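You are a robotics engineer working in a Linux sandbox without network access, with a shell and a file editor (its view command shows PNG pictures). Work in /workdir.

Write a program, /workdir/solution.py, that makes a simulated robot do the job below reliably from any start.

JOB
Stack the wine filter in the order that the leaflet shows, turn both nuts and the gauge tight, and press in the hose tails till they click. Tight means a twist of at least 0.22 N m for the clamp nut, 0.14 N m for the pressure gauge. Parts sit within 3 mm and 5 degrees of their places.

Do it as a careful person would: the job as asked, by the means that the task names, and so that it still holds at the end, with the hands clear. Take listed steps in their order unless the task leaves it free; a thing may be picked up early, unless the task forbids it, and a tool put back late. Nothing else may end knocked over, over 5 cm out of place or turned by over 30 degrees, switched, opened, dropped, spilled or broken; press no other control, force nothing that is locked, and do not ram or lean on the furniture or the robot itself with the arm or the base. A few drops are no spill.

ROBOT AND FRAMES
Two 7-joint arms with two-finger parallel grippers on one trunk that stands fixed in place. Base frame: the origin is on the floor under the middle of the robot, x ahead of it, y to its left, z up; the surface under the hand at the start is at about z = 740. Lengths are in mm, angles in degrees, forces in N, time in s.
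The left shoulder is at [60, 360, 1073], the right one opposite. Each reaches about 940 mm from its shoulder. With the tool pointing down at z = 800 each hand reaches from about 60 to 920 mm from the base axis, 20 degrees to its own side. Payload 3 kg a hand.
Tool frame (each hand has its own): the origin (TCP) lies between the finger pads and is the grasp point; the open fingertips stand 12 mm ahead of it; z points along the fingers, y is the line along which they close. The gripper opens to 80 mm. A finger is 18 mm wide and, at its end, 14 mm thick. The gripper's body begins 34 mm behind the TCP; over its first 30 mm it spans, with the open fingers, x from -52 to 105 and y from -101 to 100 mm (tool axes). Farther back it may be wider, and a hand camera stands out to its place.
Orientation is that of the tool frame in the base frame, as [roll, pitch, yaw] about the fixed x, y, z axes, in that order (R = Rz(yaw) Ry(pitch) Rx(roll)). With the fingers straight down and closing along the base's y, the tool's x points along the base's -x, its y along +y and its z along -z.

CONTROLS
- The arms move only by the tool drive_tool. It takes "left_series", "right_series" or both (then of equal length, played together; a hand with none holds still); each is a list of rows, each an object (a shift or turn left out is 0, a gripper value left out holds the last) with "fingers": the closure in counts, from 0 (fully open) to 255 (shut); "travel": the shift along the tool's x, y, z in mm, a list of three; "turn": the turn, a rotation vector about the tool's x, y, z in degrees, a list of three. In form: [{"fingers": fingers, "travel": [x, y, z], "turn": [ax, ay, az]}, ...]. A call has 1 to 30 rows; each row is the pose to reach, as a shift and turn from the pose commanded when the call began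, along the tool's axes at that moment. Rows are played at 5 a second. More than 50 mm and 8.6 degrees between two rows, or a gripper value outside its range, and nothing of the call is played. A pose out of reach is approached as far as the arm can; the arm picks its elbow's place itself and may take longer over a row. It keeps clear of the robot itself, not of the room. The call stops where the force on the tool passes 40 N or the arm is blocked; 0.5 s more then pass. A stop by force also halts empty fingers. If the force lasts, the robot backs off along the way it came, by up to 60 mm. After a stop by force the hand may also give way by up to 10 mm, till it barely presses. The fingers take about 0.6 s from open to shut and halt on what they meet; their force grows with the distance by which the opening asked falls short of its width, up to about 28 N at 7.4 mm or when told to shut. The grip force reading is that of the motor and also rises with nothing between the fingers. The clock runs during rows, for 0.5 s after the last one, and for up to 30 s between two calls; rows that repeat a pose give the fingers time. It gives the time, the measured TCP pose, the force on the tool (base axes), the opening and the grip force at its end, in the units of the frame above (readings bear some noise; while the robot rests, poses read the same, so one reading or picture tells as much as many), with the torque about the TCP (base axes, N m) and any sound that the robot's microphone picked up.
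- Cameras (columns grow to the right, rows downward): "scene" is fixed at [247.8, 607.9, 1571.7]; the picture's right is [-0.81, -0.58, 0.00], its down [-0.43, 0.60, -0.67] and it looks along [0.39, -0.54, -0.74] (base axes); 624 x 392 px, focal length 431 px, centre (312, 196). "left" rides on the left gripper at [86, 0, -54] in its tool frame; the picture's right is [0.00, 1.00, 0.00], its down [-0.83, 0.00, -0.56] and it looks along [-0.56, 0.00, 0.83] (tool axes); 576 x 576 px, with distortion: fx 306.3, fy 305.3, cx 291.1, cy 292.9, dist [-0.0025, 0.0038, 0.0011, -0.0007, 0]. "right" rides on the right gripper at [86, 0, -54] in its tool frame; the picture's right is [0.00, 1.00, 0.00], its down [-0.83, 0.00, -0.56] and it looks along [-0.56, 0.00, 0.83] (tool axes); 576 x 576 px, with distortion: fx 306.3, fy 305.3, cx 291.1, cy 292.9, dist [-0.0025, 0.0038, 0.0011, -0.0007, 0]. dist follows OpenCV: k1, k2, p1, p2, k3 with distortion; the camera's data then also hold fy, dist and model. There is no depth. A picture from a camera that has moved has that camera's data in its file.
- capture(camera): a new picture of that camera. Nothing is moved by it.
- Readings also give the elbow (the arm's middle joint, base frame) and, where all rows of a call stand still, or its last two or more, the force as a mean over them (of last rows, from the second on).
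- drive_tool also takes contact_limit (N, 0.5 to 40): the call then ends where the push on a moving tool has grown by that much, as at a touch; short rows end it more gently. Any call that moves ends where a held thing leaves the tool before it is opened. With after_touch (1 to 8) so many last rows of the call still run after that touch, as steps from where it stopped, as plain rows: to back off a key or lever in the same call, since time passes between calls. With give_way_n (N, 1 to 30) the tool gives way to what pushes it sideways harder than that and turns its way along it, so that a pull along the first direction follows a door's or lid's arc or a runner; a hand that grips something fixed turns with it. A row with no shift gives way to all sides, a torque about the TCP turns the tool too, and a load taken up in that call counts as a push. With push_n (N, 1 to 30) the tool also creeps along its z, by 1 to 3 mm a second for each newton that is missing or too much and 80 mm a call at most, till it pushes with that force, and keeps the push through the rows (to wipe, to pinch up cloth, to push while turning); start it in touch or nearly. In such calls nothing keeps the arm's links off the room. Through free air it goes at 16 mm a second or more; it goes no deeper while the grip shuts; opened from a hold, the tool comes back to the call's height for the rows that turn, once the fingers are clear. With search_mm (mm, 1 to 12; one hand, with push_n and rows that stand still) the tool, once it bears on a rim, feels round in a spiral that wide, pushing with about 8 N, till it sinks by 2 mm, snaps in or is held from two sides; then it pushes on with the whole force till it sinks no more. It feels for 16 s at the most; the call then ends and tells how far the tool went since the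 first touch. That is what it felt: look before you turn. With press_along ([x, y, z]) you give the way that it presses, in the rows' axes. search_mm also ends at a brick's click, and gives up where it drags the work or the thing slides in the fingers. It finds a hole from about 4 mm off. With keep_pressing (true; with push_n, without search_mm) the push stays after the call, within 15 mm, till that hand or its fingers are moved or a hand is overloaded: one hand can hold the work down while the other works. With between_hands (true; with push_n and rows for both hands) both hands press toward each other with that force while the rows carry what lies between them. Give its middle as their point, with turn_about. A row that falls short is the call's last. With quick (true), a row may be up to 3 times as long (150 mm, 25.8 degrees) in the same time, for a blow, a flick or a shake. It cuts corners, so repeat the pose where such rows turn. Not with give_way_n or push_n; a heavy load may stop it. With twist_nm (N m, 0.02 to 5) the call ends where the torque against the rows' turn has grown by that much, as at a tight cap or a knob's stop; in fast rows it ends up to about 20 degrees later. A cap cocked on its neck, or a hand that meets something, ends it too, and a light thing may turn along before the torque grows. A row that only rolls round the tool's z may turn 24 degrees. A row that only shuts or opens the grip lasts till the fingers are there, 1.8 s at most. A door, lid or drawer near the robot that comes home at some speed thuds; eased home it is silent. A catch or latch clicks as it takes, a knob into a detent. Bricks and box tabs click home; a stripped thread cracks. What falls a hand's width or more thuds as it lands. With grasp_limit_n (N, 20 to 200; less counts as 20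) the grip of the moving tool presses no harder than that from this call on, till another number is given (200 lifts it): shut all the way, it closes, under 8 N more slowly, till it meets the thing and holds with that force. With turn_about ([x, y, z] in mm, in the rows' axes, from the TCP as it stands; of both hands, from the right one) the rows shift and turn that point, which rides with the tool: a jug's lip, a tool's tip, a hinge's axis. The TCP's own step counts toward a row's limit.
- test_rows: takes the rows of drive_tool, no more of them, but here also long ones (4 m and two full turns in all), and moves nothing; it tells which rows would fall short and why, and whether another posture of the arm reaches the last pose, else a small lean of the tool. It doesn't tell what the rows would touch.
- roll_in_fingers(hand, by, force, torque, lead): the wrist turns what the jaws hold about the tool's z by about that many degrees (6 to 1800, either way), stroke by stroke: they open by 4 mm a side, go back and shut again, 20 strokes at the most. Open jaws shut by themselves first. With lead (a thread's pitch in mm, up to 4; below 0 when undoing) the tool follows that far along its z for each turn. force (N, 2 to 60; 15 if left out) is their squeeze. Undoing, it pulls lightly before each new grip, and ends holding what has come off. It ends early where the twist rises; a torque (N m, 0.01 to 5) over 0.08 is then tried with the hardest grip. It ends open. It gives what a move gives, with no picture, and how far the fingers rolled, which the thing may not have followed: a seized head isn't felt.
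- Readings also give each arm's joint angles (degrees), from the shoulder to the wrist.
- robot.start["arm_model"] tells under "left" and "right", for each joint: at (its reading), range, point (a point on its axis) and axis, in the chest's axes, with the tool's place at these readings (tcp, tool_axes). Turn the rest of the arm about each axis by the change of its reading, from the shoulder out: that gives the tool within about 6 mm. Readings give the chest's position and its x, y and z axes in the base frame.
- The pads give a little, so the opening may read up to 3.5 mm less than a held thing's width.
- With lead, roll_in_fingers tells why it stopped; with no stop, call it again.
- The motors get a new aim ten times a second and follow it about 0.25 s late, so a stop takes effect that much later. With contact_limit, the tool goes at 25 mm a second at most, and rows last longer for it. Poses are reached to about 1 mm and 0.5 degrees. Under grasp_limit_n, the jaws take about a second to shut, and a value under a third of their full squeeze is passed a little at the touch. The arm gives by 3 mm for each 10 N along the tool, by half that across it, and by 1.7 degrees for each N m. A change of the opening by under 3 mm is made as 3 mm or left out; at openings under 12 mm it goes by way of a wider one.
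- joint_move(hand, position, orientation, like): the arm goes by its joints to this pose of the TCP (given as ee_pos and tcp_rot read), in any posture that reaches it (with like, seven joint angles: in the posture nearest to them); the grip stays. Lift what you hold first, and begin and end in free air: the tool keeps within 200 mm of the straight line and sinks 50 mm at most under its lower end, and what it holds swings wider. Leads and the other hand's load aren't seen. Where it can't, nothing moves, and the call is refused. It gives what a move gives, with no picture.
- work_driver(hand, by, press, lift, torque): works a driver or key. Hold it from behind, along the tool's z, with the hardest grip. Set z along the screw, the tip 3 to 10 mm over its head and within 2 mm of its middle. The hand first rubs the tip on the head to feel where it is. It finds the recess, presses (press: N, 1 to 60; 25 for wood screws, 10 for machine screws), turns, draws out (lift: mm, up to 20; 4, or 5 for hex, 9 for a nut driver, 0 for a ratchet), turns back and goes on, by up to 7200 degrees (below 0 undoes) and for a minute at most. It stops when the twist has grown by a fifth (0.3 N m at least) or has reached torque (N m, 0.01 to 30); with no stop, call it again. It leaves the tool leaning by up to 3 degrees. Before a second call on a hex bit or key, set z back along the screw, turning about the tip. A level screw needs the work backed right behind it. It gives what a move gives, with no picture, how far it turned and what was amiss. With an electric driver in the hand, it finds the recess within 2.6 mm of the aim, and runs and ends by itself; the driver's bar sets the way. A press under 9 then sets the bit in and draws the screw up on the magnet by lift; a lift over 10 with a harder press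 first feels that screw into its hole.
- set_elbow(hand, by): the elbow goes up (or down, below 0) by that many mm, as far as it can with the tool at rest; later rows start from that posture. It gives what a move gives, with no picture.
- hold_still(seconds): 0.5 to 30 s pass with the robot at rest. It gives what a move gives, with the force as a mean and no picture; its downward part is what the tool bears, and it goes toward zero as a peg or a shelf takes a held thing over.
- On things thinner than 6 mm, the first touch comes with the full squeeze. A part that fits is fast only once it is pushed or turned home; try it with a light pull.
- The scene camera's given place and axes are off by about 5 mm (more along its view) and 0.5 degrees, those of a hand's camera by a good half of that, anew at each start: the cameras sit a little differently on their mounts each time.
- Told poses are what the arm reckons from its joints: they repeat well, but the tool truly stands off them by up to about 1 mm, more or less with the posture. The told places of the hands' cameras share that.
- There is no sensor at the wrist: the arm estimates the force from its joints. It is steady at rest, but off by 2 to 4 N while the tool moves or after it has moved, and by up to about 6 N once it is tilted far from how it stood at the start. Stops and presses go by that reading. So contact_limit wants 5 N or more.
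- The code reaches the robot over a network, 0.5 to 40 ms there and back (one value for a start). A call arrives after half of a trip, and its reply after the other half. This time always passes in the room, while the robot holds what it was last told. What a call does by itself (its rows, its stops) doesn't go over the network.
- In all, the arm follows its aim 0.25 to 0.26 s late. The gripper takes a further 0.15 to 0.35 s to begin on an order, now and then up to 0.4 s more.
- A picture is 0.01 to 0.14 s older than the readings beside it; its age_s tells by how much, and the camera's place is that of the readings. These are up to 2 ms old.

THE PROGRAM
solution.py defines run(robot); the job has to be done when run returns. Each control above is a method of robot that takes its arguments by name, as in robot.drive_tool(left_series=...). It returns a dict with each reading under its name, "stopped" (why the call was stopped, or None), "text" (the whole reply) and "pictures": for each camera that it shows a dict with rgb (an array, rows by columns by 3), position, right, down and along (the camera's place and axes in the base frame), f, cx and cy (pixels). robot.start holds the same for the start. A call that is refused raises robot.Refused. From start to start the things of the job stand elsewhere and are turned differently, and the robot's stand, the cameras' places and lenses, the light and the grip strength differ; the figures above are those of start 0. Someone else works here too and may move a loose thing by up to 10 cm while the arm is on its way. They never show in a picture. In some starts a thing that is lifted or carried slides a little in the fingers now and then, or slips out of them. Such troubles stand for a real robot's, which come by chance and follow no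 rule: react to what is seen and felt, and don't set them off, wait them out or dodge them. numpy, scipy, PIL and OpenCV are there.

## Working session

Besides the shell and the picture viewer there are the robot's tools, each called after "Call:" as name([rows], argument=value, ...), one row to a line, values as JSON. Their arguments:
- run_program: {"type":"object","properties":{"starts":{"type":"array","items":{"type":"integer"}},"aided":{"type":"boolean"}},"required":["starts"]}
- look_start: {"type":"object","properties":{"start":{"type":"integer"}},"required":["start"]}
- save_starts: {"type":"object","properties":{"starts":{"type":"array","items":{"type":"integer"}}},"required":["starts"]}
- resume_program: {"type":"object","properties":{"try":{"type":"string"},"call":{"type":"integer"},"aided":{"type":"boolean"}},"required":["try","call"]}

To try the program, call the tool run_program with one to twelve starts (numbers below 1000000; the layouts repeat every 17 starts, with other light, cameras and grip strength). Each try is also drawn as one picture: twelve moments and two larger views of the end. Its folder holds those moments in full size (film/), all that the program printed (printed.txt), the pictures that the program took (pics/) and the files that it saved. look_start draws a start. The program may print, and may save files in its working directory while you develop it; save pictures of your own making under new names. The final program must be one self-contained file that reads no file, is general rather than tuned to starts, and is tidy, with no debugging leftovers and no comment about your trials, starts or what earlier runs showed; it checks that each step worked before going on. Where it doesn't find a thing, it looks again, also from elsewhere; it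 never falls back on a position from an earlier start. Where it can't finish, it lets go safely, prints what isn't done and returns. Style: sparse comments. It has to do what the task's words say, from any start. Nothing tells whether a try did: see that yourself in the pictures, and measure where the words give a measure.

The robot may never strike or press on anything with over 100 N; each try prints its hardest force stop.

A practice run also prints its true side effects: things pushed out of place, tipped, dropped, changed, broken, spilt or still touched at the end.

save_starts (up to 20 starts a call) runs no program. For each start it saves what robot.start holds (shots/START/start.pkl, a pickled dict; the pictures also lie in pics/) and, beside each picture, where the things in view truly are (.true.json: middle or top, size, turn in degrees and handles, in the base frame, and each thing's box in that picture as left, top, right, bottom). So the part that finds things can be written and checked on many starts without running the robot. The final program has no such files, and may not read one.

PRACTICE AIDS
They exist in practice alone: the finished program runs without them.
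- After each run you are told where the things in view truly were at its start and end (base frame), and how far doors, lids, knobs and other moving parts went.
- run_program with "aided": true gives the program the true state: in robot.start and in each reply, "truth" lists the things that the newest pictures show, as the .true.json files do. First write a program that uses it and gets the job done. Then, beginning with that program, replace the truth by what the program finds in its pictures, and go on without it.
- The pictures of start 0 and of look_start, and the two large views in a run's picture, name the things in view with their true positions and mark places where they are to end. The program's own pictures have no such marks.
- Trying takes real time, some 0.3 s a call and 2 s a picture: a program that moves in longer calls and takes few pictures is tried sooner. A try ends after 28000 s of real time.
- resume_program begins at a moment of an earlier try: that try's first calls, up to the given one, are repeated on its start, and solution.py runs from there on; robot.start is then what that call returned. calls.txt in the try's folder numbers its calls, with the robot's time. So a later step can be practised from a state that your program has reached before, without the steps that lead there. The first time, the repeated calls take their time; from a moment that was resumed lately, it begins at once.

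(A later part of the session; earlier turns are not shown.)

```bash
cd /workdir; cat src/a_core.py src/b_kit.py
```

```text
"""Assembles the wine filter.

Every thing is known by its shape and colours. It is found by its colours in the hand cameras' pictures and then
measured by laying its edges on those in the pictures. Each part is looked at before it is gripped, measured again in
the fingers, lowered till it touches, and looked at once more in its place.
"""
import itertools
from functools import cached_property

import cv2
import numpy as np
from scipy import ndimage
from scipy.spatial.transform import Rotation

TABLE = 740.0
UP = np.array([0.0, 0.0, 1.0])


# ---------------------------------------------------------------- geometry

def norm(v):
    return np.sqrt(np.square(v).sum(-1))


def unit(v):
    return v / (norm(v)[..., None] + 1e-12)


def turn(vec):
    return cv2.Rodrigues(np.radians(np.asarray(vec, float)))[0]


def turn_of(R):
    return Rotation.from_matrix(R[:3, :3]).as_rotvec(degrees=True)


def pose(p=(0, 0, 0), R=None):
    T = np.eye(4)
    T[:3, 3] = p
    if R is not None:
        T[:3, :3] = R
    return T


def flat(p, yaw=0.0):
    return pose(p, turn([0, 0, yaw]))


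def inv(T):
    return pose(-T[:3, :3].T @ T[:3, 3], T[:3, :3].T)


def carry(T, P):
    return np.asarray(P, float) @ T[:3, :3].T + T[:3, 3]


def shifted(T, d):
    return pose(T[:3, 3] + d, T[:3, :3])


def nudged(T, x, about=None):
    """T shifted by x[:3] and turned by x[3:], both along the outer frame's axes."""
    about = T[:3, 3] if about is None else about
    R = turn(x[3:6])
    return pose(about + x[:3] + R @ (T[:3, 3] - about), R @ T[:3, :3])


def heading(v):
    return np.degrees(np.arctan2(v[1], v[0]))


def way(angle):
    return np.array([np.cos(np.radians(angle)), np.sin(np.radians(angle)), 0.0])


def wrap(angle, period=360.0):
    return (angle + period / 2) % period - period / 2


def between(a, b):
    return np.degrees(np.arccos(np.clip((unit(a) * unit(b)).sum(-1), -1, 1)))


def square_to(v, axis):
    return unit(v - (v * axis).sum(-1, keepdims=True) * axis)


def apart(a, b):
    return np.hypot(a[0] - b[0], a[1] - b[1])


def aligning(a, b):
    return turn(unit(np.cross(a, b) + [1e-9, 0, 0]) * between(a, b))


def lattice(*axes):
    return np.stack(np.meshgrid(*axes, indexing="ij"), -1).reshape(-1, len(axes))


def first_good(tries, merit, enough):
    """The first of the tries that is good enough, or else the best."""
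    made = []
    for result in tries:
        made.append(result)
        if merit(result) > enough:
            break
    return max(made, key=merit)


# ---------------------------------------------------------------- shapes

# Bounds of log brightness, red over green and yellow over blue, all against the table top.
PAINTS = {
    "table": ((-0.9, 0.3), (-0.035, 0.04), (-0.055, 0.08)),
    "white": ((-0.35, 0.8), (-0.09, 0.02), (-0.22, -0.06)),
    "grey": ((-0.6, 0.7), (-0.11, 0.0), (-0.27, -0.08)),
    "steel": ((-1.3, 0.8), (-0.13, 0.03), (-0.3, -0.055)),
    "slate": ((-1.0, -0.33), (-0.14, -0.02), (-0.32, -0.11)),
    "black": ((-4.0, -0.85), (-0.25, 0.15), (-0.45, 0.12)),
    "hole": ((-4.0, -0.5), (-1.0, 1.0), (-1.5, 2.0)),
    "blue": ((-2.0, 0.1), (-0.85, -0.22), (-1.5, -0.5)),
    "yellow": ((-1.6, 0.2), (0.04, 0.33), (0.8, 2.3)),
    "brown": ((-1.4, -0.1), (0.19, 0.42), (0.26, 0.7)),
    "brass": ((-2.2, 0.3), (0.06, 0.5), (0.35, 2.3)),
    "red": ((-2.2, 0.0), (0.5, 1.8), (0.05, 1.0)),
    "green": ((-2.2, 0.0), (-1.4, -0.3), (-0.25, 0.5)),
}
PAINT_NUMBER = {name: i for i, name in enumerate(PAINTS)}


class Prism:
    """An upright solid; side gives the distance from its outline."""

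    def __init__(self, side, lo, hi, paint):
        self.side, self.lo, self.hi, self.paint = side, np.array(lo, float), np.array(hi, float), paint

    def distance(self, X):
        side = self.side(X[:, 0], X[:, 1])
        cap = np.maximum(self.lo[2] - X[:, 2], X[:, 2] - self.hi[2])
        return np.minimum(np.maximum(side, cap), 0) + np.hypot(np.maximum(side, 0), np.maximum(cap, 0))


def cylinder(r, z0, z1, paint, at=(0, 0)):
    return Prism(lambda x, y: np.hypot(x - at[0], y - at[1]) - r,
                 (at[0] - r, at[1] - r, z0), (at[0] + r, at[1] + r, z1), paint)


def block(xs, ys, zs, paint="grey"):
    def side(x, y):
        x, y = np.maximum(xs[0] - x, x - xs[1]), np.maximum(ys[0] - y, y - ys[1])
        return np.minimum(np.maximum(x, y), 0) + np.hypot(np.maximum(x, 0), np.maximum(y, 0))
    return Prism(side, *zip(xs, ys, zs), paint)


class Shape:
    """The solids, coloured spots and edges of a thing, in its own frame."""

    def __init__(self, *solids):
        self.solids, self.spots, self.curves, self.flanks = list(solids), [], [], []
        self.sides_seen = {}

    def curve(self, P, tangent, weight=1.0, dark=False):
        self.curves.append(np.c_[P, tangent, np.full(len(P), weight), np.full(len(P), dark)])

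    def ring(self, r, z, at=(0, 0), n=40, **how):
        a = np.arange(n) * 2 * np.pi / n
        self.curve(np.c_[at[0] + r * np.cos(a), at[1] + r * np.sin(a), np.full(n, z)],
                   np.c_[-np.sin(a), np.cos(a), np.zeros(n)], **how)

    def line(self, a, b, n=24, **how):
        a, b = np.array(a, float), np.array(b, float)
        self.curve(a + np.linspace(0.06, 0.94, n)[:, None] * (b - a), np.tile(unit(b - a), (n, 1)), **how)

    def rectangle(self, xs, ys, z, **how):
        for x, y in zip(xs, ys):
            self.line((x, ys[0], z), (x, ys[1], z), **how)
            self.line((xs[0], y, z), (xs[1], y, z), **how)

    def flank(self, r, z0, z1, at=(0, 0), weight=1.0):
        self.flanks.append((r, np.linspace(z0, z1, int(4 + (z1 - z0) ** 0.65))[1:-1], np.array(at, float), weight))

    def finish(self, step):
        """Spreads points over the surface, step apart."""
        self.lo = np.min([solid.lo for solid in self.solids], axis=0)
        self.hi = np.max([solid.hi for solid in self.solids], axis=0)
        self.middle = (self.lo + self.hi) / 2
        self.radius = norm(self.hi - self.lo) / 2
        found = []
        for solid in self.solids:
            counts = np.maximum(np.round((solid.hi - solid.lo) / step), 1).astype(int)
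            X = lattice(*(lo + (hi - lo) * (np.arange(n + 2) - 0.5) / n for lo, hi, n in zip(solid.lo, solid.hi, counts)))
            d = solid.distance(X)
            X, d = X[(d > 0) & (d < step)], d[(d > 0) & (d < step)]
            normal = unit(np.stack([solid.distance(X + 0.01 * e) - d for e in np.eye(3)], 1))
            X = X - d[:, None] * normal
            found.append(np.c_[X, normal, np.full(len(X), PAINT_NUMBER[solid.paint])][self.distance(X + normal) > 0.3])
        found = np.vstack(found)
        self.points, self.normals, self.paints = found[:, :3], found[:, 3:6], found[:, 6].astype(int)
        for spot in self.spots:
            self.paints[spot.distance(self.points) < 0.01] = PAINT_NUMBER[spot.paint]
        return self

    def distance(self, X):
        return np.min([solid.distance(X) for solid in self.solids], axis=0)

    def hides(self, P, eye, margin=-0.25):
        span, to = norm(eye - P), unit(eye - P)
        gone, hidden, live = np.full(len(P), 0.6), np.zeros(len(P), bool), np.arange(len(P))
        for step in range(40):
            if not len(live):
                break
            d = self.distance(P[live] + to[live] * gone[live, None])
            hidden[live[d < margin]] = True
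            gone[live] += np.maximum(d - margin, 0.6 + 0.08 * step)
            live = live[(d >= margin) & (gone[live] < span[live] - 20)]
        return hidden

    def side_seen(self, eye):
        """The surface points that an eye sees, with weights that also give the lesser colours a say."""
        key = tuple(np.round(unit(eye - self.middle) * 5))
        if key not in self.sides_seen:
            facing = (unit(eye - self.points) * self.normals).sum(1)
            seen = np.flatnonzero(facing > 0.15)
            seen = seen[~self.hides(self.points[seen], eye)]
            area = np.bincount(self.paints[seen], facing[seen])
            self.sides_seen[key] = seen, facing[seen] / np.sqrt(area[self.paints[seen]] + 3)
        return self.sides_seen[key]

    def edges(self, eye):
        rows = list(self.curves)
        for r, zs, at, weight in self.flanks:
            to = eye[:2] - at
            spread = np.arccos(min(1.0, r / (np.hypot(*to) + 1e-9)))
            for a in np.arctan2(to[1], to[0]) + np.array([-spread, spread]):
                row = np.tile([at[0] + r * np.cos(a), at[1] + r * np.sin(a), 0, 0, 0, 1, weight * (spread > 0.3), 0],
                              (len(zs), 1))
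                row[:, 2] = zs
                rows.append(row)
        return np.vstack(rows)


# ---------------------------------------------------------------- the kit

ROD_SPAN, ROD_TOP = 65.0, 139.0
DECK, FIRST_TOP, PORT_TOP = 17.3, 31.8, 30.7
DECK_X, DECK_Y = (-89.5, 44.7), (-94.0, 94.0)
PORTS = {"red tail": (-65.0, 52.0), "green tail": (-65.0, -52.0)}
WAIST, TIP = 29.0, 12.0
FACE_ANGLE = np.degrees(np.arcsin((WAIST - TIP) / ROD_SPAN))
PITCH, PLATE, RECESS, RECESS_RADIUS, GROOVES = 15.0, 14.8, 4.5, 24.5, (7.47, 13.5, 19.5)
HEAD, BOSS, SPACER, SPIGOT, STEM = 14.3, 25.7, 15.8, 11.3, 9.0
TRAY_X, TRAY_Y, TRAY_TOP = (-120.5, 120.5), (-105.8, 105.8), 5.0
POSTS, POST_TOP = ((-86.5, -70), (-86.5, 0), (-86.5, 70), (-23.5, -35), (-23.5, 35)), 17.0
SOCKETS, SOCKET_TOP = ((96.8, -75), (96.8, 0), (96.8, 75)), 21.3


def lozenge(z0, z1, paint, bore=0.0, across=False):
    s, c = np.sin(np.radians(FACE_ANGLE)), np.cos(np.radians(FACE_ANGLE))

    def side(x, y):
        x, y = (np.abs(y), np.abs(x)) if across else (np.abs(x), np.abs(y))
        along, rho = x * c - y * s, np.hypot(x, y)
        d = np.where(along < 0, rho - WAIST, np.where(along > ROD_SPAN * c, np.hypot(x - ROD_SPAN, y) - TIP,
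                                                      x * s + y * c - WAIST))
        return np.maximum(d, bore - rho) if bore else d
    half = (WAIST, ROD_SPAN + TIP) if across else (ROD_SPAN + TIP, WAIST)
    return Prism(side, (-half[0], -half[1], z0), (*half, z1), paint)


def turned_shape(*sections):
    shape = Shape()
    for r, z0, z1, paint, weight in sections:
        shape.solids.append(cylinder(r, z0, z1, paint))
        shape.flank(r, z0, z1, weight=weight)
    return shape


def disc_shape(paint):
    shape = Shape(cylinder(23.5, 0, 4.5, paint))
    shape.ring(23.5, 4.3, n=64)
    shape.ring(23.5, 0.2, n=64, weight=1.2)
    return shape.finish(4)


def plate_shape(paint, head=False):
    top = HEAD if head else PLATE
    if head:
        shape = Shape(lozenge(0, top, paint), cylinder(11.9, 0, BOSS, paint))
        shape.spots.append(cylinder(5.3, BOSS - 1, BOSS, "hole"))
        shape.ring(11.9, BOSS, n=30)
        shape.ring(5.3, BOSS, n=20)
        shape.flank(11.9, top, BOSS)
    else:
        shape = Shape(lozenge(0, top - RECESS, paint), lozenge(top - RECESS, top, paint, RECESS_RADIUS))
        shape.ring(RECESS_RADIUS, top, weight=0.5)
        for r in GROOVES:
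            shape.ring(r, top - RECESS + 0.3, n=30, dark=True)
    a = np.radians(np.r_[np.array([0.3, 0.9]) * FACE_ANGLE, np.full(12, FACE_ANGLE), np.linspace(26, 83, 5)])
    u = np.r_[0, 0, np.linspace(0.04, 0.96, 12), np.ones(5)]
    r = WAIST + u * (TIP - WAIST)
    for z, weight in ((top, 1.0), (0.2, 0.6)):
        for mirror in lattice((1, -1), (1, -1), (1,)):
            shape.curve(np.c_[u * ROD_SPAN + r * np.sin(a), r * np.cos(a), np.full(len(a), z)] * mirror,
                        np.c_[np.cos(a), -np.sin(a), np.zeros(len(a))] * mirror, weight)
        for x in (-ROD_SPAN, ROD_SPAN):
            shape.ring(4.45, z, (x, 0), 16)
    return shape.finish(5)


def spacer_shape():
    shape = turned_shape((11, 0, SPACER, "white", 1))
    shape.spots.append(cylinder(4.3, 0, SPACER, "hole"))
    for z in (0.65, SPACER - 0.2):
        shape.ring(11, z)
        shape.ring(4.55, z, n=24)
    return shape.finish(2.2)


def nut_shape():
    shape = turned_shape((8.4, 0, 8.5, "brass", 1), (16, 8.5, 20, "black", 0.5))
    shape.spots.append(cylinder(4.5, 0, 20, "hole"))
    shape.ring(16, 19.8, weight=0.6)
    shape.ring(16, 8.8, weight=0.6)
    shape.ring(4.8, 20, n=24)
    shape.ring(8.4, 0, n=24)
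    shape.ring(4.3, 0, n=16)
    return shape.finish(3)


def gauge_shape():
    shape = turned_shape((4.65, 0, STEM, "brass", 1), (8, STEM, 19, "brass", 0.4), (19.85, 19, 39, "black", 1))
    shape.spots.append(cylinder(18, 38, 39, "white"))
    shape.ring(19.85, 19.6, n=48)
    shape.ring(19.85, 37.9, n=48, weight=0.6)
    shape.ring(17.55, 39.2, n=48)
    shape.ring(3.7, 0, n=12)
    return shape.finish(3.5)


def tail_shape(paint):
    shape = turned_shape((5.6, 0, SPIGOT, "steel", 1), (10.8, SPIGOT, 29, paint, 1), (4.8, 29, 50, "steel", 0.7))
    shape.ring(10.8, SPIGOT + 0.4, weight=0.7)
    shape.ring(10.8, 28.5)
    shape.ring(4.9, 0, n=14)
    shape.ring(4.25, 50, n=28)
    for z in (29, 36, 43):
        shape.ring(5.45, z, n=20, weight=0.45)
    return shape.finish(2.5)


def base_shape():
    shape = Shape(block(DECK_X, DECK_Y, (0, DECK)), lozenge(DECK, FIRST_TOP - RECESS, "grey", across=True),
                  lozenge(DECK, FIRST_TOP, "grey", RECESS_RADIUS, across=True))
    shape.rectangle(DECK_X, DECK_Y, DECK + 0.3, weight=0.5)
    for r in GROOVES:
        shape.ring(r, FIRST_TOP - RECESS + 0.3, n=30, dark=True)
    for paint, port, y in zip(("red", "green"), PORTS.values(), (ROD_SPAN, -ROD_SPAN)):
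        shape.solids += [cylinder(11.85, DECK, PORT_TOP, "steel", port), cylinder(4, DECK, ROD_TOP, "steel", (0, y))]
        shape.spots.append(cylinder(17.5, DECK - 1, DECK + 0.3, paint, port))
        shape.ring(17.75, DECK + 0.3, port)
        shape.ring(11.85, PORT_TOP - 0.4, port, 30, weight=0.5)
        shape.ring(5.9, PORT_TOP - 0.4, port, 20, weight=0.5)
        shape.flank(3.95, FIRST_TOP + 3, ROD_TOP - 2, (0, y), 0.6)
    return shape.finish(6)


def tray_shape():
    shape = Shape(block(TRAY_X, TRAY_Y, (0, TRAY_TOP), "slate"), *(cylinder(15, 0, POST_TOP, "slate", p) for p in POSTS))
    shape.rectangle(TRAY_X, TRAY_Y, TRAY_TOP, n=40)
    for p in SOCKETS:
        shape.solids.append(cylinder(11.75, 0, SOCKET_TOP, "slate", p))
        shape.ring(11.75, SOCKET_TOP, p, 20, weight=0.5)
        shape.ring(5.7, SOCKET_TOP, p, 20)
    return shape.finish(10)


class Kind:
    """A sort of part: its shape, its main colour and that patch's radius, the slopes of its axis at which it can
    rest, and the width and height at which it is gripped."""

    def __init__(self, name, count, shape, paints, patch, rests, width=0, grip=0):
        self.name, self.count, self.shape, self.paints, self.patch = name, count, shape, paints.split(), patch
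        self.rests, self.width, self.grip = rests, width, grip
        self.family = name.split()[-1]
        widest = max(shape.solids, key=lambda solid: solid.hi[0])
        self.core = (widest.lo[2] + widest.hi[2]) / 2

    def height(self, slope):
        """How high its middle is over what it touches."""
        down, across = way(slope)[:2]
        return max(solid.hi[0] * across + (self.shape.middle[2] - z) * down
                   for solid in self.shape.solids for z in (solid.lo[2], solid.hi[2]))

    def resting(self, spot, slope, yaw):
        R = turn([0, 0, yaw]) @ turn([0, slope, 0])
        return pose(spot + self.height(slope) * UP - R @ self.shape.middle, R)


KINDS = {kind.name: kind for kind in (
    *(Kind(f"{c} disc", n, disc_shape(c), c, 23, [0], 47, 7) for c, n in (("white", 2), ("black", 1), ("brown", 2))),
    *(Kind(f"{c} plate", 2, plate_shape(c), c, 29, [0], 58, 14.5) for c in ("blue", "yellow")),
    Kind("head plate", 1, plate_shape("grey", head=True), "grey", 29, [0], 58, 14.5),
    Kind("spacer", 2, spacer_shape(), "white", 11, [0, 90], 22, 15),
    Kind("nut", 2, nut_shape(), "black", 16, [0, 48, 90, 180], 33, 17),
    Kind("gauge", 1, gauge_shape(), "black white", 20, [0, 51, 90, 180], 40, 32),
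    *(Kind(f"{c} tail", 1, tail_shape(c), c, 10, [90, 0], 21.6, 26) for c in ("red", "green")))}
BASE, TRAY = base_shape(), tray_shape()
RODS = Shape(*(solid for solid in BASE.solids if solid.hi[2] == ROD_TOP))
TRAY_KIND = Kind("tray", 1, TRAY, "slate", 100, [0])

# The leaflet's x runs up the page and its y to the page's left, from the middle of its lower edge.
LEAFLET = Shape(block((0, 297), (-210, 210), (-4, 0), "steel"))
LEAFLET.rectangle((0, 297), (-210, 210), 0, n=40)
LEAFLET.finish(15)
LEAFLET_STANCE = pose((0, 0, 4), turn([0, -60, 0]))
LEAFLET_STAND = Shape(block((0, 190), (-205, 205), (0, 2)), block((100, 185), (-125, 125), (0, 170))).finish(50)

FINGER = Shape(block((-9, 9), (0, 14), (-8, 12)), block((-10, 10), (5, 19), (-18, -8)),
               block((-11, 11), (10, 26), (-34, -18))).finish(4)
PALM = Shape(block((-20, 20), (-101, 101), (-112, -34)), block((-52, -32), (-16, 16), (-83, -46)),
             block((75, 104), (-12, 12), (-76, -48)), block((100, 112), (-12, 12), (-85, -60)),
             block((20, 55), (-6, 6), (-102, -80)), block((55, 85), (-6, 6), (-90, -68)),
             block((-32, 32), (-95, 105), (-150, -112)), cylinder(46, -260, -112, "grey")).finish(7)
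MOUNT = pose((86, 0, -54), turn([0, -34.15, 0]) @ turn([0, 0, 90]))


def hand_parts(tool, opening):
    return [(FINGER, tool @ flat((0, s * opening / 2, 0), 90 - 90 * s)) for s in (1, -1)] + [(PALM, tool)]
```

```bash
cd /workdir; cat src/c_see.py src/d_world.py
```

```text
# ---------------------------------------------------------------- pictures

class View:
    """A hand camera's picture, with the tool's pose and the camera's pose on the tool."""

    def __init__(self, picture, tool, opening, camera):
        self.rgb = np.ascontiguousarray(picture["rgb"])
        self.soft = cv2.GaussianBlur(self.rgb.astype(np.float32), (0, 0), 0.7)
        self.focal = np.array([picture["f"], picture.get("fy", picture["f"])])
        self.centre = np.array([picture["cx"], picture["cy"]])
        self.dist = np.array(picture.get("dist", np.zeros(5)), float)
        self.size = np.array(self.rgb.shape[1::-1])
        self.tool, self.opening, self.camera = tool, opening, camera
        self.colours = self.open = None

    @property
    def T(self):
        return self.tool @ self.camera.mount

    def pixels(self, Q):
        depth = np.maximum(Q[..., 2], 1e-3)
        x, y = np.clip(Q[..., 0] / depth, -3, 3), np.clip(Q[..., 1] / depth, -3, 3)
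        k1, k2, p1, p2, k3 = self.dist
        r = x * x + y * y
        s = 1 + r * (k1 + r * (k2 + r * k3))
        return np.stack([x * s + 2 * p1 * x * y + p2 * (r + 2 * x * x),
                         y * s + 2 * p2 * x * y + p1 * (r + 2 * y * y)], -1) * self.focal + self.centre

    def project(self, P):
        return self.pixels(carry(inv(self.T), P))

    def meet(self, uv, z):
        """Where the ray through a pixel comes down to the height z."""
        T = self.T
        ray = T[:3, :3] @ np.r_[(uv - self.centre) / self.focal, 1]
        return T[:3, 3] + ray * (z - T[2, 3]) / min(ray[2], -0.05)

    def scale(self, P):
        return self.focal[0] / max(carry(inv(self.T), P)[2], 20)

    def inside(self, uv, border):
        return ((uv > border) & (uv < self.size - border)).all(-1)

    def at(self, uv):
        uv = np.clip(np.rint(uv).astype(int), 0, self.size - 1)
        return uv[..., 1], uv[..., 0]

    def blank(self, shape, T, margin=3):
        """Takes the pixels that a shape covers out of the open ones."""
        for solid in shape.solids:
            Q = carry(inv(self.T) @ T, lattice(*np.linspace(solid.lo, solid.hi, 7).T))
            if (Q[:, 2] > 15).any():
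                hull = cv2.convexHull(np.rint(self.pixels(Q[Q[:, 2] > 15])).astype(np.int32))
                cv2.fillConvexPoly(self.open, hull, 0)
                cv2.polylines(self.open, [hull], True, 0, 2 * margin + 1)

    def classify(self):
        """Works out how well each pixel agrees with each of the paints."""
        if self.colours is not None:
            return
        self.open = np.pad(np.ones(self.size[::-1] - 6, np.uint8), 3)
        for shape, T in hand_parts(self.tool, self.opening)[:2] + [(Shape(PALM.solids[0]), self.tool)]:
            self.blank(shape, T)
        r, g, b = cv2.split(np.log(cv2.GaussianBlur(self.soft, (0, 0), 0.6) + 4) - self.camera.table)
        light, ruddy, warm = (r + g + b) / 3, r - g, (r + g) / 2 - b
        bare = ((np.abs(ruddy) < 0.03) & (np.abs(warm) < 0.04) & (light > -0.6) & (self.open > 0)).astype(np.float32)
        around = [cv2.blur(cv2.blur(image, (91, 91)), (91, 91)) for image in (bare * light, bare)]
        light -= np.maximum((around[0] - 0.005) / (around[1] + 0.05), -0.3)
        self.colours = np.ones((len(PAINTS), *light.shape), np.float32)
        for agreement, bounds in zip(self.colours, PAINTS.values()):
            for value, (lo, hi), blur in zip((light, ruddy, warm), bounds, (0.2, 0.04, 0.04)):
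                np.minimum(agreement, 0.5 + np.minimum(value - lo, hi - value) / blur, out=agreement)
        np.maximum(self.colours, 0, out=self.colours)

    def patches(self, paint, least):
        """The middles and radii, in pixels, of the patches of a paint."""
        mask = ndimage.binary_fill_holes((self.colours[PAINT_NUMBER[paint]] > 0.5) & (self.open > 0))
        depth = cv2.GaussianBlur(cv2.distanceTransform(mask.astype(np.uint8), cv2.DIST_L2, 5), (0, 0), 1)
        rows, columns = np.nonzero((depth == cv2.dilate(depth, np.ones((9, 9)))) & (depth > least))
        found = []
        for i in np.argsort(-depth[rows, columns]):
            uv = np.array([columns[i], rows[i]], float)
            if all(apart(uv, other) > radius for other, radius in found):
                found.append((uv, depth[rows[i], columns[i]]))
        return found

    def likeness(self, kind, T, shifts=np.zeros((1, 3)), spill_weight=0.8):
        """For each shift of a part: how well the colours agree with it, less the share of the pixels just round
        it that have its main colour too; and how much of it is in the open."""
        shape, paint = kind.shape, kind.paints[0]
        seen, weight = shape.side_seen(carry(inv(T), self.T[:3, 3]))
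        weight = weight * (0.25 + np.maximum(shape.normals[seen] @ T[2, :3], 0))
        uv, middle = self.project(carry(T, shape.points[seen])), carry(T, shape.middle)
        hull = cv2.convexHull(uv.astype(np.float32))[:, 0]
        hull = np.vstack([hull, hull[:1]])
        run = np.r_[0, np.cumsum(norm(np.diff(hull, axis=0)))]
        halo = np.stack([np.interp(np.linspace(0, run[-1], 40, endpoint=False), run, c) for c in hull.T], 1)
        out = unit(np.roll(halo, -1, 0) - np.roll(halo, 1, 0))[:, ::-1] * [1, -1]
        halo = halo + out * np.sign(((halo - uv.mean(0)) * out).sum()) * (2 + 3 * self.scale(middle))
        slide = (self.project(middle + shifts) - self.project(middle))[:, None]
        within, round_it = self.at(uv + slide), self.at(halo + slide)
        known = self.open[within] * weight
        agreement = (self.colours[(shape.paints[seen], *within)] * known).sum(1) / (known.sum(1) + 1e-6)
        spill = (self.colours[PAINT_NUMBER[paint]][round_it] * self.open[round_it]).sum(1)
        return agreement - spill_weight * spill / (self.open[round_it].sum(1) + 1.0), known.sum(1) / weight.sum()

    def scan(self, kind, rest, spot, yaws, span):
        """The resting pose, within span of a spot, in which a part agrees best with the colours."""
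        for _ in range(2):
            shifts = lattice(*[np.linspace(-span, span, 11)] * 2, [0])
            agreement, share = np.stack([self.likeness(kind, kind.resting(spot, rest, yaw), shifts) for yaw in yaws], 1)
            merit = agreement * np.minimum(share / 0.85, 1)
            i, k = np.unravel_index(merit.argmax(), merit.shape)
            if merit[i, k] < 0.33:
                return None
            spot, yaw, span = spot + shifts[k], yaws[i], span / 4
            yaws = yaws[i] + (yaws[1] - yaws[0]) * np.linspace(-0.6, 0.6, 5) if len(yaws) > 1 else yaws
        return kind.resting(spot, rest, yaw)

    def match(self, E, T, reach):
        """For the edge points E of a shape at T in the camera's frame: the nearest edges (or dark lines) in the
        picture, the normals there and how far each is to be trusted."""
        uv, dark = self.pixels(carry(T, E[:, :3])), E[:, 7] > 0
        if not len(E):
            return uv, uv, np.zeros(0)
        normal = unit(self.pixels(carry(T, E[:, :3] + 0.1 * E[:, 3:6])) - uv)[:, ::-1] * [-1, 1]
        s = np.arange(-reach - 2.0, reach + 2.1, 0.5)
        line = uv[:, None] + s[:, None] * normal[:, None]
        aside = (normal[:, ::-1] * [-1.1, 1.1])[:, None]
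        c = sum(cv2.remap(self.soft, (line + k * aside).astype(np.float32), None, cv2.INTER_CUBIC,
                          borderMode=cv2.BORDER_REPLICATE) for k in (-1, 0, 1)) / 3
        grey = c.mean(2)
        step = np.sqrt(((c[:, 5:-3] - c[:, 3:-5]) ** 2).mean(2))
        valley = np.maximum(grey[:, 1:-7] + grey[:, 7:-1] - 2 * grey[:, 4:-4], 0) / 2
        strength = np.where(dark[:, None], valley, step) * 10 / np.sqrt(np.abs(grey).mean(1, keepdims=True) + 10)
        offsets, before, mid, after = s[5:-5], strength[:, :-2], strength[:, 1:-1], strength[:, 2:]
        merit = np.where((mid >= before) & (mid > after), np.sqrt(mid) * np.exp(-(offsets / reach) ** 2), 0)
        i, k = np.arange(len(mid)), merit.argmax(1)
        a, b, c = before[i, k], mid[i, k], after[i, k]
        offset = offsets[k] + np.clip(0.25 * (a - c) / np.minimum(a - 2 * b + c, -1e-6), -0.25, 0.25)
        trust = E[:, 6] * np.clip((b - 1.5) / 6, 0, 1) * (merit[i, k] > 0) * (~dark | (reach < 3))
        return uv + offset[:, None] * normal, normal, trust

    def shows_through(self, shape, T, behind):
        """The share that is seen of the edges that a shape at T would hide."""
        eye, seen, count = carry(inv(T), self.T[:3, 3]), 0.0, 0.0
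        for i, (other, at) in enumerate(behind):
            E = self.visible_edges(other, at, behind[:i] + behind[i + 1:])
            E = E[shape.hides(carry(inv(T) @ at, E[:, :3]), eye, -1.5)]
            seen, count = seen + self.match(E, inv(self.T) @ at, 2)[2].sum(), count + E[:, 6].sum()
        return seen / max(count, 8)

    def visible_edges(self, shape, T, blockers):
        """T and the blockers' poses are in the base frame."""
        eye = self.T[:3, 3]
        E = shape.edges(carry(inv(T), eye))
        E = E[self.inside(self.project(carry(T, E[:, :3])), 8) & (E[:, 6] > 0)]
        E = E[~shape.hides(E[:, :3], carry(inv(T), eye))]
        for other, at in [*hand_parts(self.tool, self.opening)[:2], (Shape(PALM.solids[0]), self.tool), *blockers]:
            E = E[~other.hides(carry(inv(at) @ T, E[:, :3]), carry(inv(at), eye), 0.9)]
        return E


def fit_edges(sights, place, spread, reaches):
    """Finds the numbers x, of prior spread as given, that lay the shapes' edges on those in the pictures.

    sights holds (view, shape, blockers); place(x) gives each shape's pose in its camera's frame.
    Returns x and, for each sight, the share of its edges that were met.
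    """
    spread = np.asarray(spread, float)
    x = np.zeros(len(spread))

    def misses(x):
        return np.concatenate([((sight[0].pixels(carry(T, P)) - goal) * normal).sum(1)
                               for sight, T, (P, goal, normal, _) in zip(sights, place(x), marks)])

    for number, reach in enumerate(reaches):
        if number % 2 == 0:
            edges = [view.visible_edges(shape, view.T @ T, blockers) for (view, shape, blockers), T in zip(sights, place(x))]
        marks = [(E[:, :3], *sight[0].match(E, T, reach)) for sight, T, E in zip(sights, place(x), edges)]
        trust = np.concatenate([mark[3] for mark in marks])
        miss = misses(x)
        J = np.stack([(misses(x + 0.01 * e) - miss) / 0.01 for e in np.eye(len(x))], 1)
        step = np.zeros(len(x))
        for scale in np.geomspace(0.6 * reach, max(0.45, 0.2 * reach), 6):
            w = trust / (1 + ((miss + J @ step) / scale) ** 2) ** 2
            step = -np.linalg.solve(J.T @ (w[:, None] * J) + np.diag(spread ** -2), J.T @ (w * miss) + x / spread ** 2)
        x = x + step
    met = np.split(trust * np.exp(-misses(x) ** 2), np.cumsum([len(E) for E in edges])[:-1])
    return x, [m.sum() / max(E[:, 6].sum(), 20) for m, E in zip(met, edges)]


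def measure(views, shape, T, spread, blockers=(), reaches=(5, 3, 2, 1.5), axes=np.eye(4)):
    """The shape's pose near T, and the share of its edges met in each view; spread is along the given axes."""
    start, middle = inv(axes) @ T, carry(inv(axes) @ T, shape.middle)
    cameras = [inv(view.T) @ axes for view in views]
    x, met = fit_edges([(view, shape, blockers) for view in views],
                       lambda x: [camera @ nudged(start, x, middle) for camera in cameras], spread, reaches)
    return axes @ nudged(start, x, middle), met


class Camera:
    """What is learnt about a hand's camera: its pose on the tool and the log colour that the table has for it."""

    def __init__(self):
        self.mount, self.table = MOUNT, None

    def balance(self, views):
        spots = lattice(np.arange(350, 800, 10), np.arange(-550, 550, 10), [TABLE])
        seen = []
        for view in views:
            uv = view.project(spots)
            seen.append(np.log(view.soft[view.at(uv[view.inside(uv, 10) & (uv[:, 1] < 0.64 * view.size[1])])] + 4))
        seen = np.vstack(seen)
        tint = seen - seen.mean(1, keepdims=True)
        usual = np.median(tint, axis=0)
        for limit in (0.08, 0.04, 0.03):
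            bare = norm(tint - usual) < limit
            usual = np.median(tint[bare], axis=0)
        self.table = (usual + np.median(seen[bare].mean(1))).astype(np.float32)


# ---------------------------------------------------------------- the table top

ON_A_SURFACE = (6, 6, 0.7, 0.4, 0.4, 6)
ROUGHLY_LEVEL = (6, 6, 2.5, 3, 3, 8)


class Thing:
    def __init__(self, kind, T, merit=0.0, eye=None):
        self.kind, self.T, self.merit, self.eye = kind, T, merit, eye

    @property
    def middle(self):
        return carry(self.T, self.kind.shape.middle)

    @property
    def points(self):
        """Whether it has a way along the table, as a plate has, or a round part on its side."""
        return self.kind.family == "plate" or self.kind.family != "disc" and 20 < between(self.T[:3, 2], UP) < 160

    @property
    def heading(self):
        return heading(self.T[:3, 0 if self.kind.family == "plate" else 2])


def within(p, xs, ys):
    return xs[0] < p[0] < xs[1] and ys[0] < p[1] < ys[1]


class World:
    """Where things are. The built parts' poses are in the frame of the filter's base."""

    def __init__(self):
        self.base = self.tray = self.leaflet = None
        self.loose, self.built = [], []

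    def filter_parts(self):
        return [(BASE, self.base)] + [(thing.kind.shape, self.base @ thing.T) for thing in self.built]

    def obstacles(self, without=None):
        found = [(shape, T) for shape, T in ((TRAY, self.tray), (LEAFLET, self.leaflet)) if T is not None]
        found += [] if self.leaflet is None else [(LEAFLET_STAND, self.leaflet @ inv(LEAFLET_STANCE))]
        found += [] if self.base is None else self.filter_parts()
        return found + [(thing.kind.shape, thing.T) for thing in self.loose if thing is not without]

    def count(self, family):
        return sum(thing.kind.family == family for thing in self.built)

    def level(self):
        """The height of the stack's top over the table."""
        return FIRST_TOP + PITCH * self.count("plate")

    def room(self, p):
        return min(shape.distance(carry(inv(T), [p + 8 * UP]))[0] for shape, T in self.obstacles())

    def floor(self, p, kind):
        """The height of what a part at p would be resting on."""
        if self.base is not None and within(carry(inv(self.base), p), DECK_X, DECK_Y):
            on_stack = p[2] > TABLE + self.level() - RECESS and BASE.solids[1].side(*carry(inv(self.base), p)[:2]) < 0
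            return TABLE + (self.level() if on_stack else DECK)
        q = np.full(3, np.inf) if self.tray is None else carry(inv(self.tray), p)
        if kind.family == "disc" and min(apart(q, post) for post in POSTS) < 18:
            return TABLE + POST_TOP
        return TABLE + TRAY_TOP * within(q, TRAY_X, TRAY_Y)

    def settled(self, kind, T, tolerance):
        """The resting pose that T is nearly in, or else T itself."""
        middle, slope = carry(T, kind.shape.middle), between(T[:3, 2], UP)
        rest, floor = min(kind.rests, key=lambda rest: abs(rest - slope)), self.floor(middle, kind)
        if abs(rest - slope) > tolerance or abs(middle[2] - kind.height(rest) - floor) > tolerance / 2:
            return T
        return kind.resting(np.r_[middle[:2], floor], rest, heading(T[:3, 2] if rest % 180 else T[:3, 0] * T[2, 2]))

    def prepare(self, view):
        view.classify()
        if self.leaflet is not None:
            view.blank(LEAFLET, self.leaflet, 4)

    def find_leaflet(self, views):
        on_page = carry(LEAFLET_STANCE, lattice((8, 30, 70, 110), np.linspace(-200, 200, 11), [0]))
        beside = np.vstack([lattice((-8, -20), np.linspace(-200, 200, 11), [0]),
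                            carry(LEAFLET_STANCE, lattice((0, 25, 50, 75), (-240, -220, 220, 240), [0]))])

        def merit(options):
            a, table = np.radians(options[:, 2:]), []
            for P in (on_page, beside):
                X = np.stack([options[:, :1] + P[:, 0] * np.cos(a) - P[:, 1] * np.sin(a),
                              options[:, 1:2] + P[:, 0] * np.sin(a) + P[:, 1] * np.cos(a), TABLE + P[:, 2] + 0 * a], -1)
                pixels = [view.at(view.project(X)) for view in views]
                known = sum(view.open[at].sum(1) for view, at in zip(views, pixels))
                bare = sum((view.colours[0][at] * view.open[at]).sum(1) for view, at in zip(views, pixels))
                table.append((bare + 15) / (known + 30))
            return table[1] - table[0]

        options = lattice(np.arange(660, 1000, 15.0), np.arange(-300, 420, 30.0), np.arange(-24, 25, 4.0))
        for step in (6.0, 2.0):
            best = options[merit(options).argmax()]
            options = best + step * lattice(*[np.arange(-3, 4)] * 3) * [1, 2, 0.25]
        if merit(best[None])[0] > 0.45:
            self.leaflet = flat((*best[:2], TABLE), best[2]) @ LEAFLET_STANCE

    def find_tray(self, views):
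        found = []
        for view in views:
            for uv, radius in view.patches("slate", 15)[:2]:
                T = view.scan(TRAY_KIND, 0, view.meet(uv, TABLE), np.arange(-30, 31, 10), 100)
                if T is not None:
                    T, met = measure(views, TRAY, T, (10, 10, 0.3, 0.05, 0.05, 4), reaches=(12, 8, 5, 3))
                    found.append((np.sort(met)[-2:].mean(), len(found), T))
        if found and max(found)[0] > 0.2:
            self.tray = max(found)[2]

    def find_base(self, views):
        """Goes by the two coloured rings round the ports."""
        found = []
        for view in views:
            rings = []
            for paint in ("red", "green"):
                mask = ((view.colours[PAINT_NUMBER[paint]] > 0.5) & (view.open > 0)).astype(np.uint8)
                outlines = cv2.findContours(cv2.dilate(mask, np.ones((3, 3))), cv2.RETR_EXTERNAL, cv2.CHAIN_APPROX_NONE)[0]
                rings.append([view.meet(np.array(cv2.minEnclosingCircle(o)[0]), TABLE + DECK) for o in outlines if len(o) > 25])
            for red, green in ((r, g) for r in rings[0] for g in rings[1] if 85 < apart(r, g) < 125):
                yaw = heading(red - green) - 90
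                T = flat((red + green) / 2 - DECK * UP - way(yaw) * PORTS["red tail"][0], yaw)
                T, met = measure([view], BASE, T, ON_A_SURFACE, [(t.kind.shape, T @ t.T) for t in self.built], (7, 5, 3, 2, 1.5))
                found.append((met[0], len(found), T))
        if found and max(found)[0] > 0.3:
            self.base = max(found)[2]
            return True
        return False

    def sight(self, view, kind, rest, uv):
        """The part of this kind that rests in this way round a pixel, if there is one."""
        height = kind.height(rest)
        floor = self.floor(view.meet(uv, TABLE + self.level() + height), kind)
        if floor < TABLE + self.level():
            floor = TABLE + POST_TOP * (kind.family == "disc")
        for _ in range(2):
            floor = self.floor(view.meet(uv, floor + height), kind)
        yaws = np.arange(0, 180, 10) if kind.family == "plate" else np.arange(0, 360, 20) if rest % 180 else [0]
        T = view.scan(kind, rest, view.meet(uv, floor + height) - height * UP, yaws, 0.9 * kind.patch)
        if T is None:
            return None
        end_for_end = [T @ pose(2 * kind.core * UP, turn([180, 0, 0]))] * (kind.family == "tail" and rest == 90)
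        T, met = max((measure([view], kind.shape, T, ROUGHLY_LEVEL) for T in [T] + end_for_end),
                     key=lambda fit: (fit[1][0] - 0.3) * view.visible_edges(kind.shape, fit[0], ())[:, 6].sum())
        agreement, share = view.likeness(kind, T)
        if share[0] > 0.6 and agreement[0] > 0.4 and met[0] > 0.35:
            merit = (agreement[0] + 2 * met[0]) / 3 * min(1, 0.5 + 0.55 * share[0])
            return Thing(kind, self.settled(kind, T, 8), merit - 0.08 * (rest != kind.rests[0]), view.T[:3, 3])

    def sightings(self, view, kinds):
        self.prepare(view)
        found = []
        for kind in kinds:
            for uv, radius in (patch for paint in kind.paints for patch in view.patches(paint, 2.5)):
                p = view.meet(uv, TABLE + 10)
                if 0.35 < radius / view.scale(p) / kind.patch < 1.7 and within(p, (150, 1000), (-800, 900)):
                    found += [self.sight(view, kind, rest, uv) for rest in kind.rests]
        return [thing for thing in found if thing]

    def hidden(self, thing, eye):
        return any(shape.hides(carry(inv(T), thing.middle[None]), carry(inv(T), eye), 0.3)[0]
                   for shape, T in self.obstacles(thing) if shape is not TRAY)

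    def observe(self, views):
        """Takes in what the views show, and forgets the things that they show to be gone."""
        kinds = [kind for kind in KINDS.values() if sum(thing.kind is kind for thing in self.built) < kind.count]
        seen = [thing for view in views for thing in self.sightings(view, kinds)]
        for thing in self.loose:
            checks = [view.likeness(thing.kind, thing.T) for view in views if not self.hidden(thing, view.T[:3, 3])]
            gone = any(share[0] > 0.85 and agreement[0] < 0.25 for agreement, share in checks)
            renewed = any(other.kind is thing.kind and other.merit > min(thing.merit - 0.1, 0.65)
                          and apart(other.middle, thing.middle) < thing.kind.patch for other in seen)
            if not gone and not renewed:
                seen.append(thing)
        self.loose = []
        for thing in sorted(seen, key=lambda t: -t.merit):
            middle, kind = thing.middle, thing.kind
            if thing.merit < 0.48 or sum(other.kind is kind for other in self.loose + self.built) >= kind.count:
                continue
            if any(apart(middle, other.middle) < 0.6 * (min(kind.patch, 20) + min(other.kind.patch, 20)) for other in self.loose):
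                continue
            if thing.eye is None or not self.hidden(thing, thing.eye):
                self.loose.append(thing)
        for thing in self.loose:
            thing.eye = None
```

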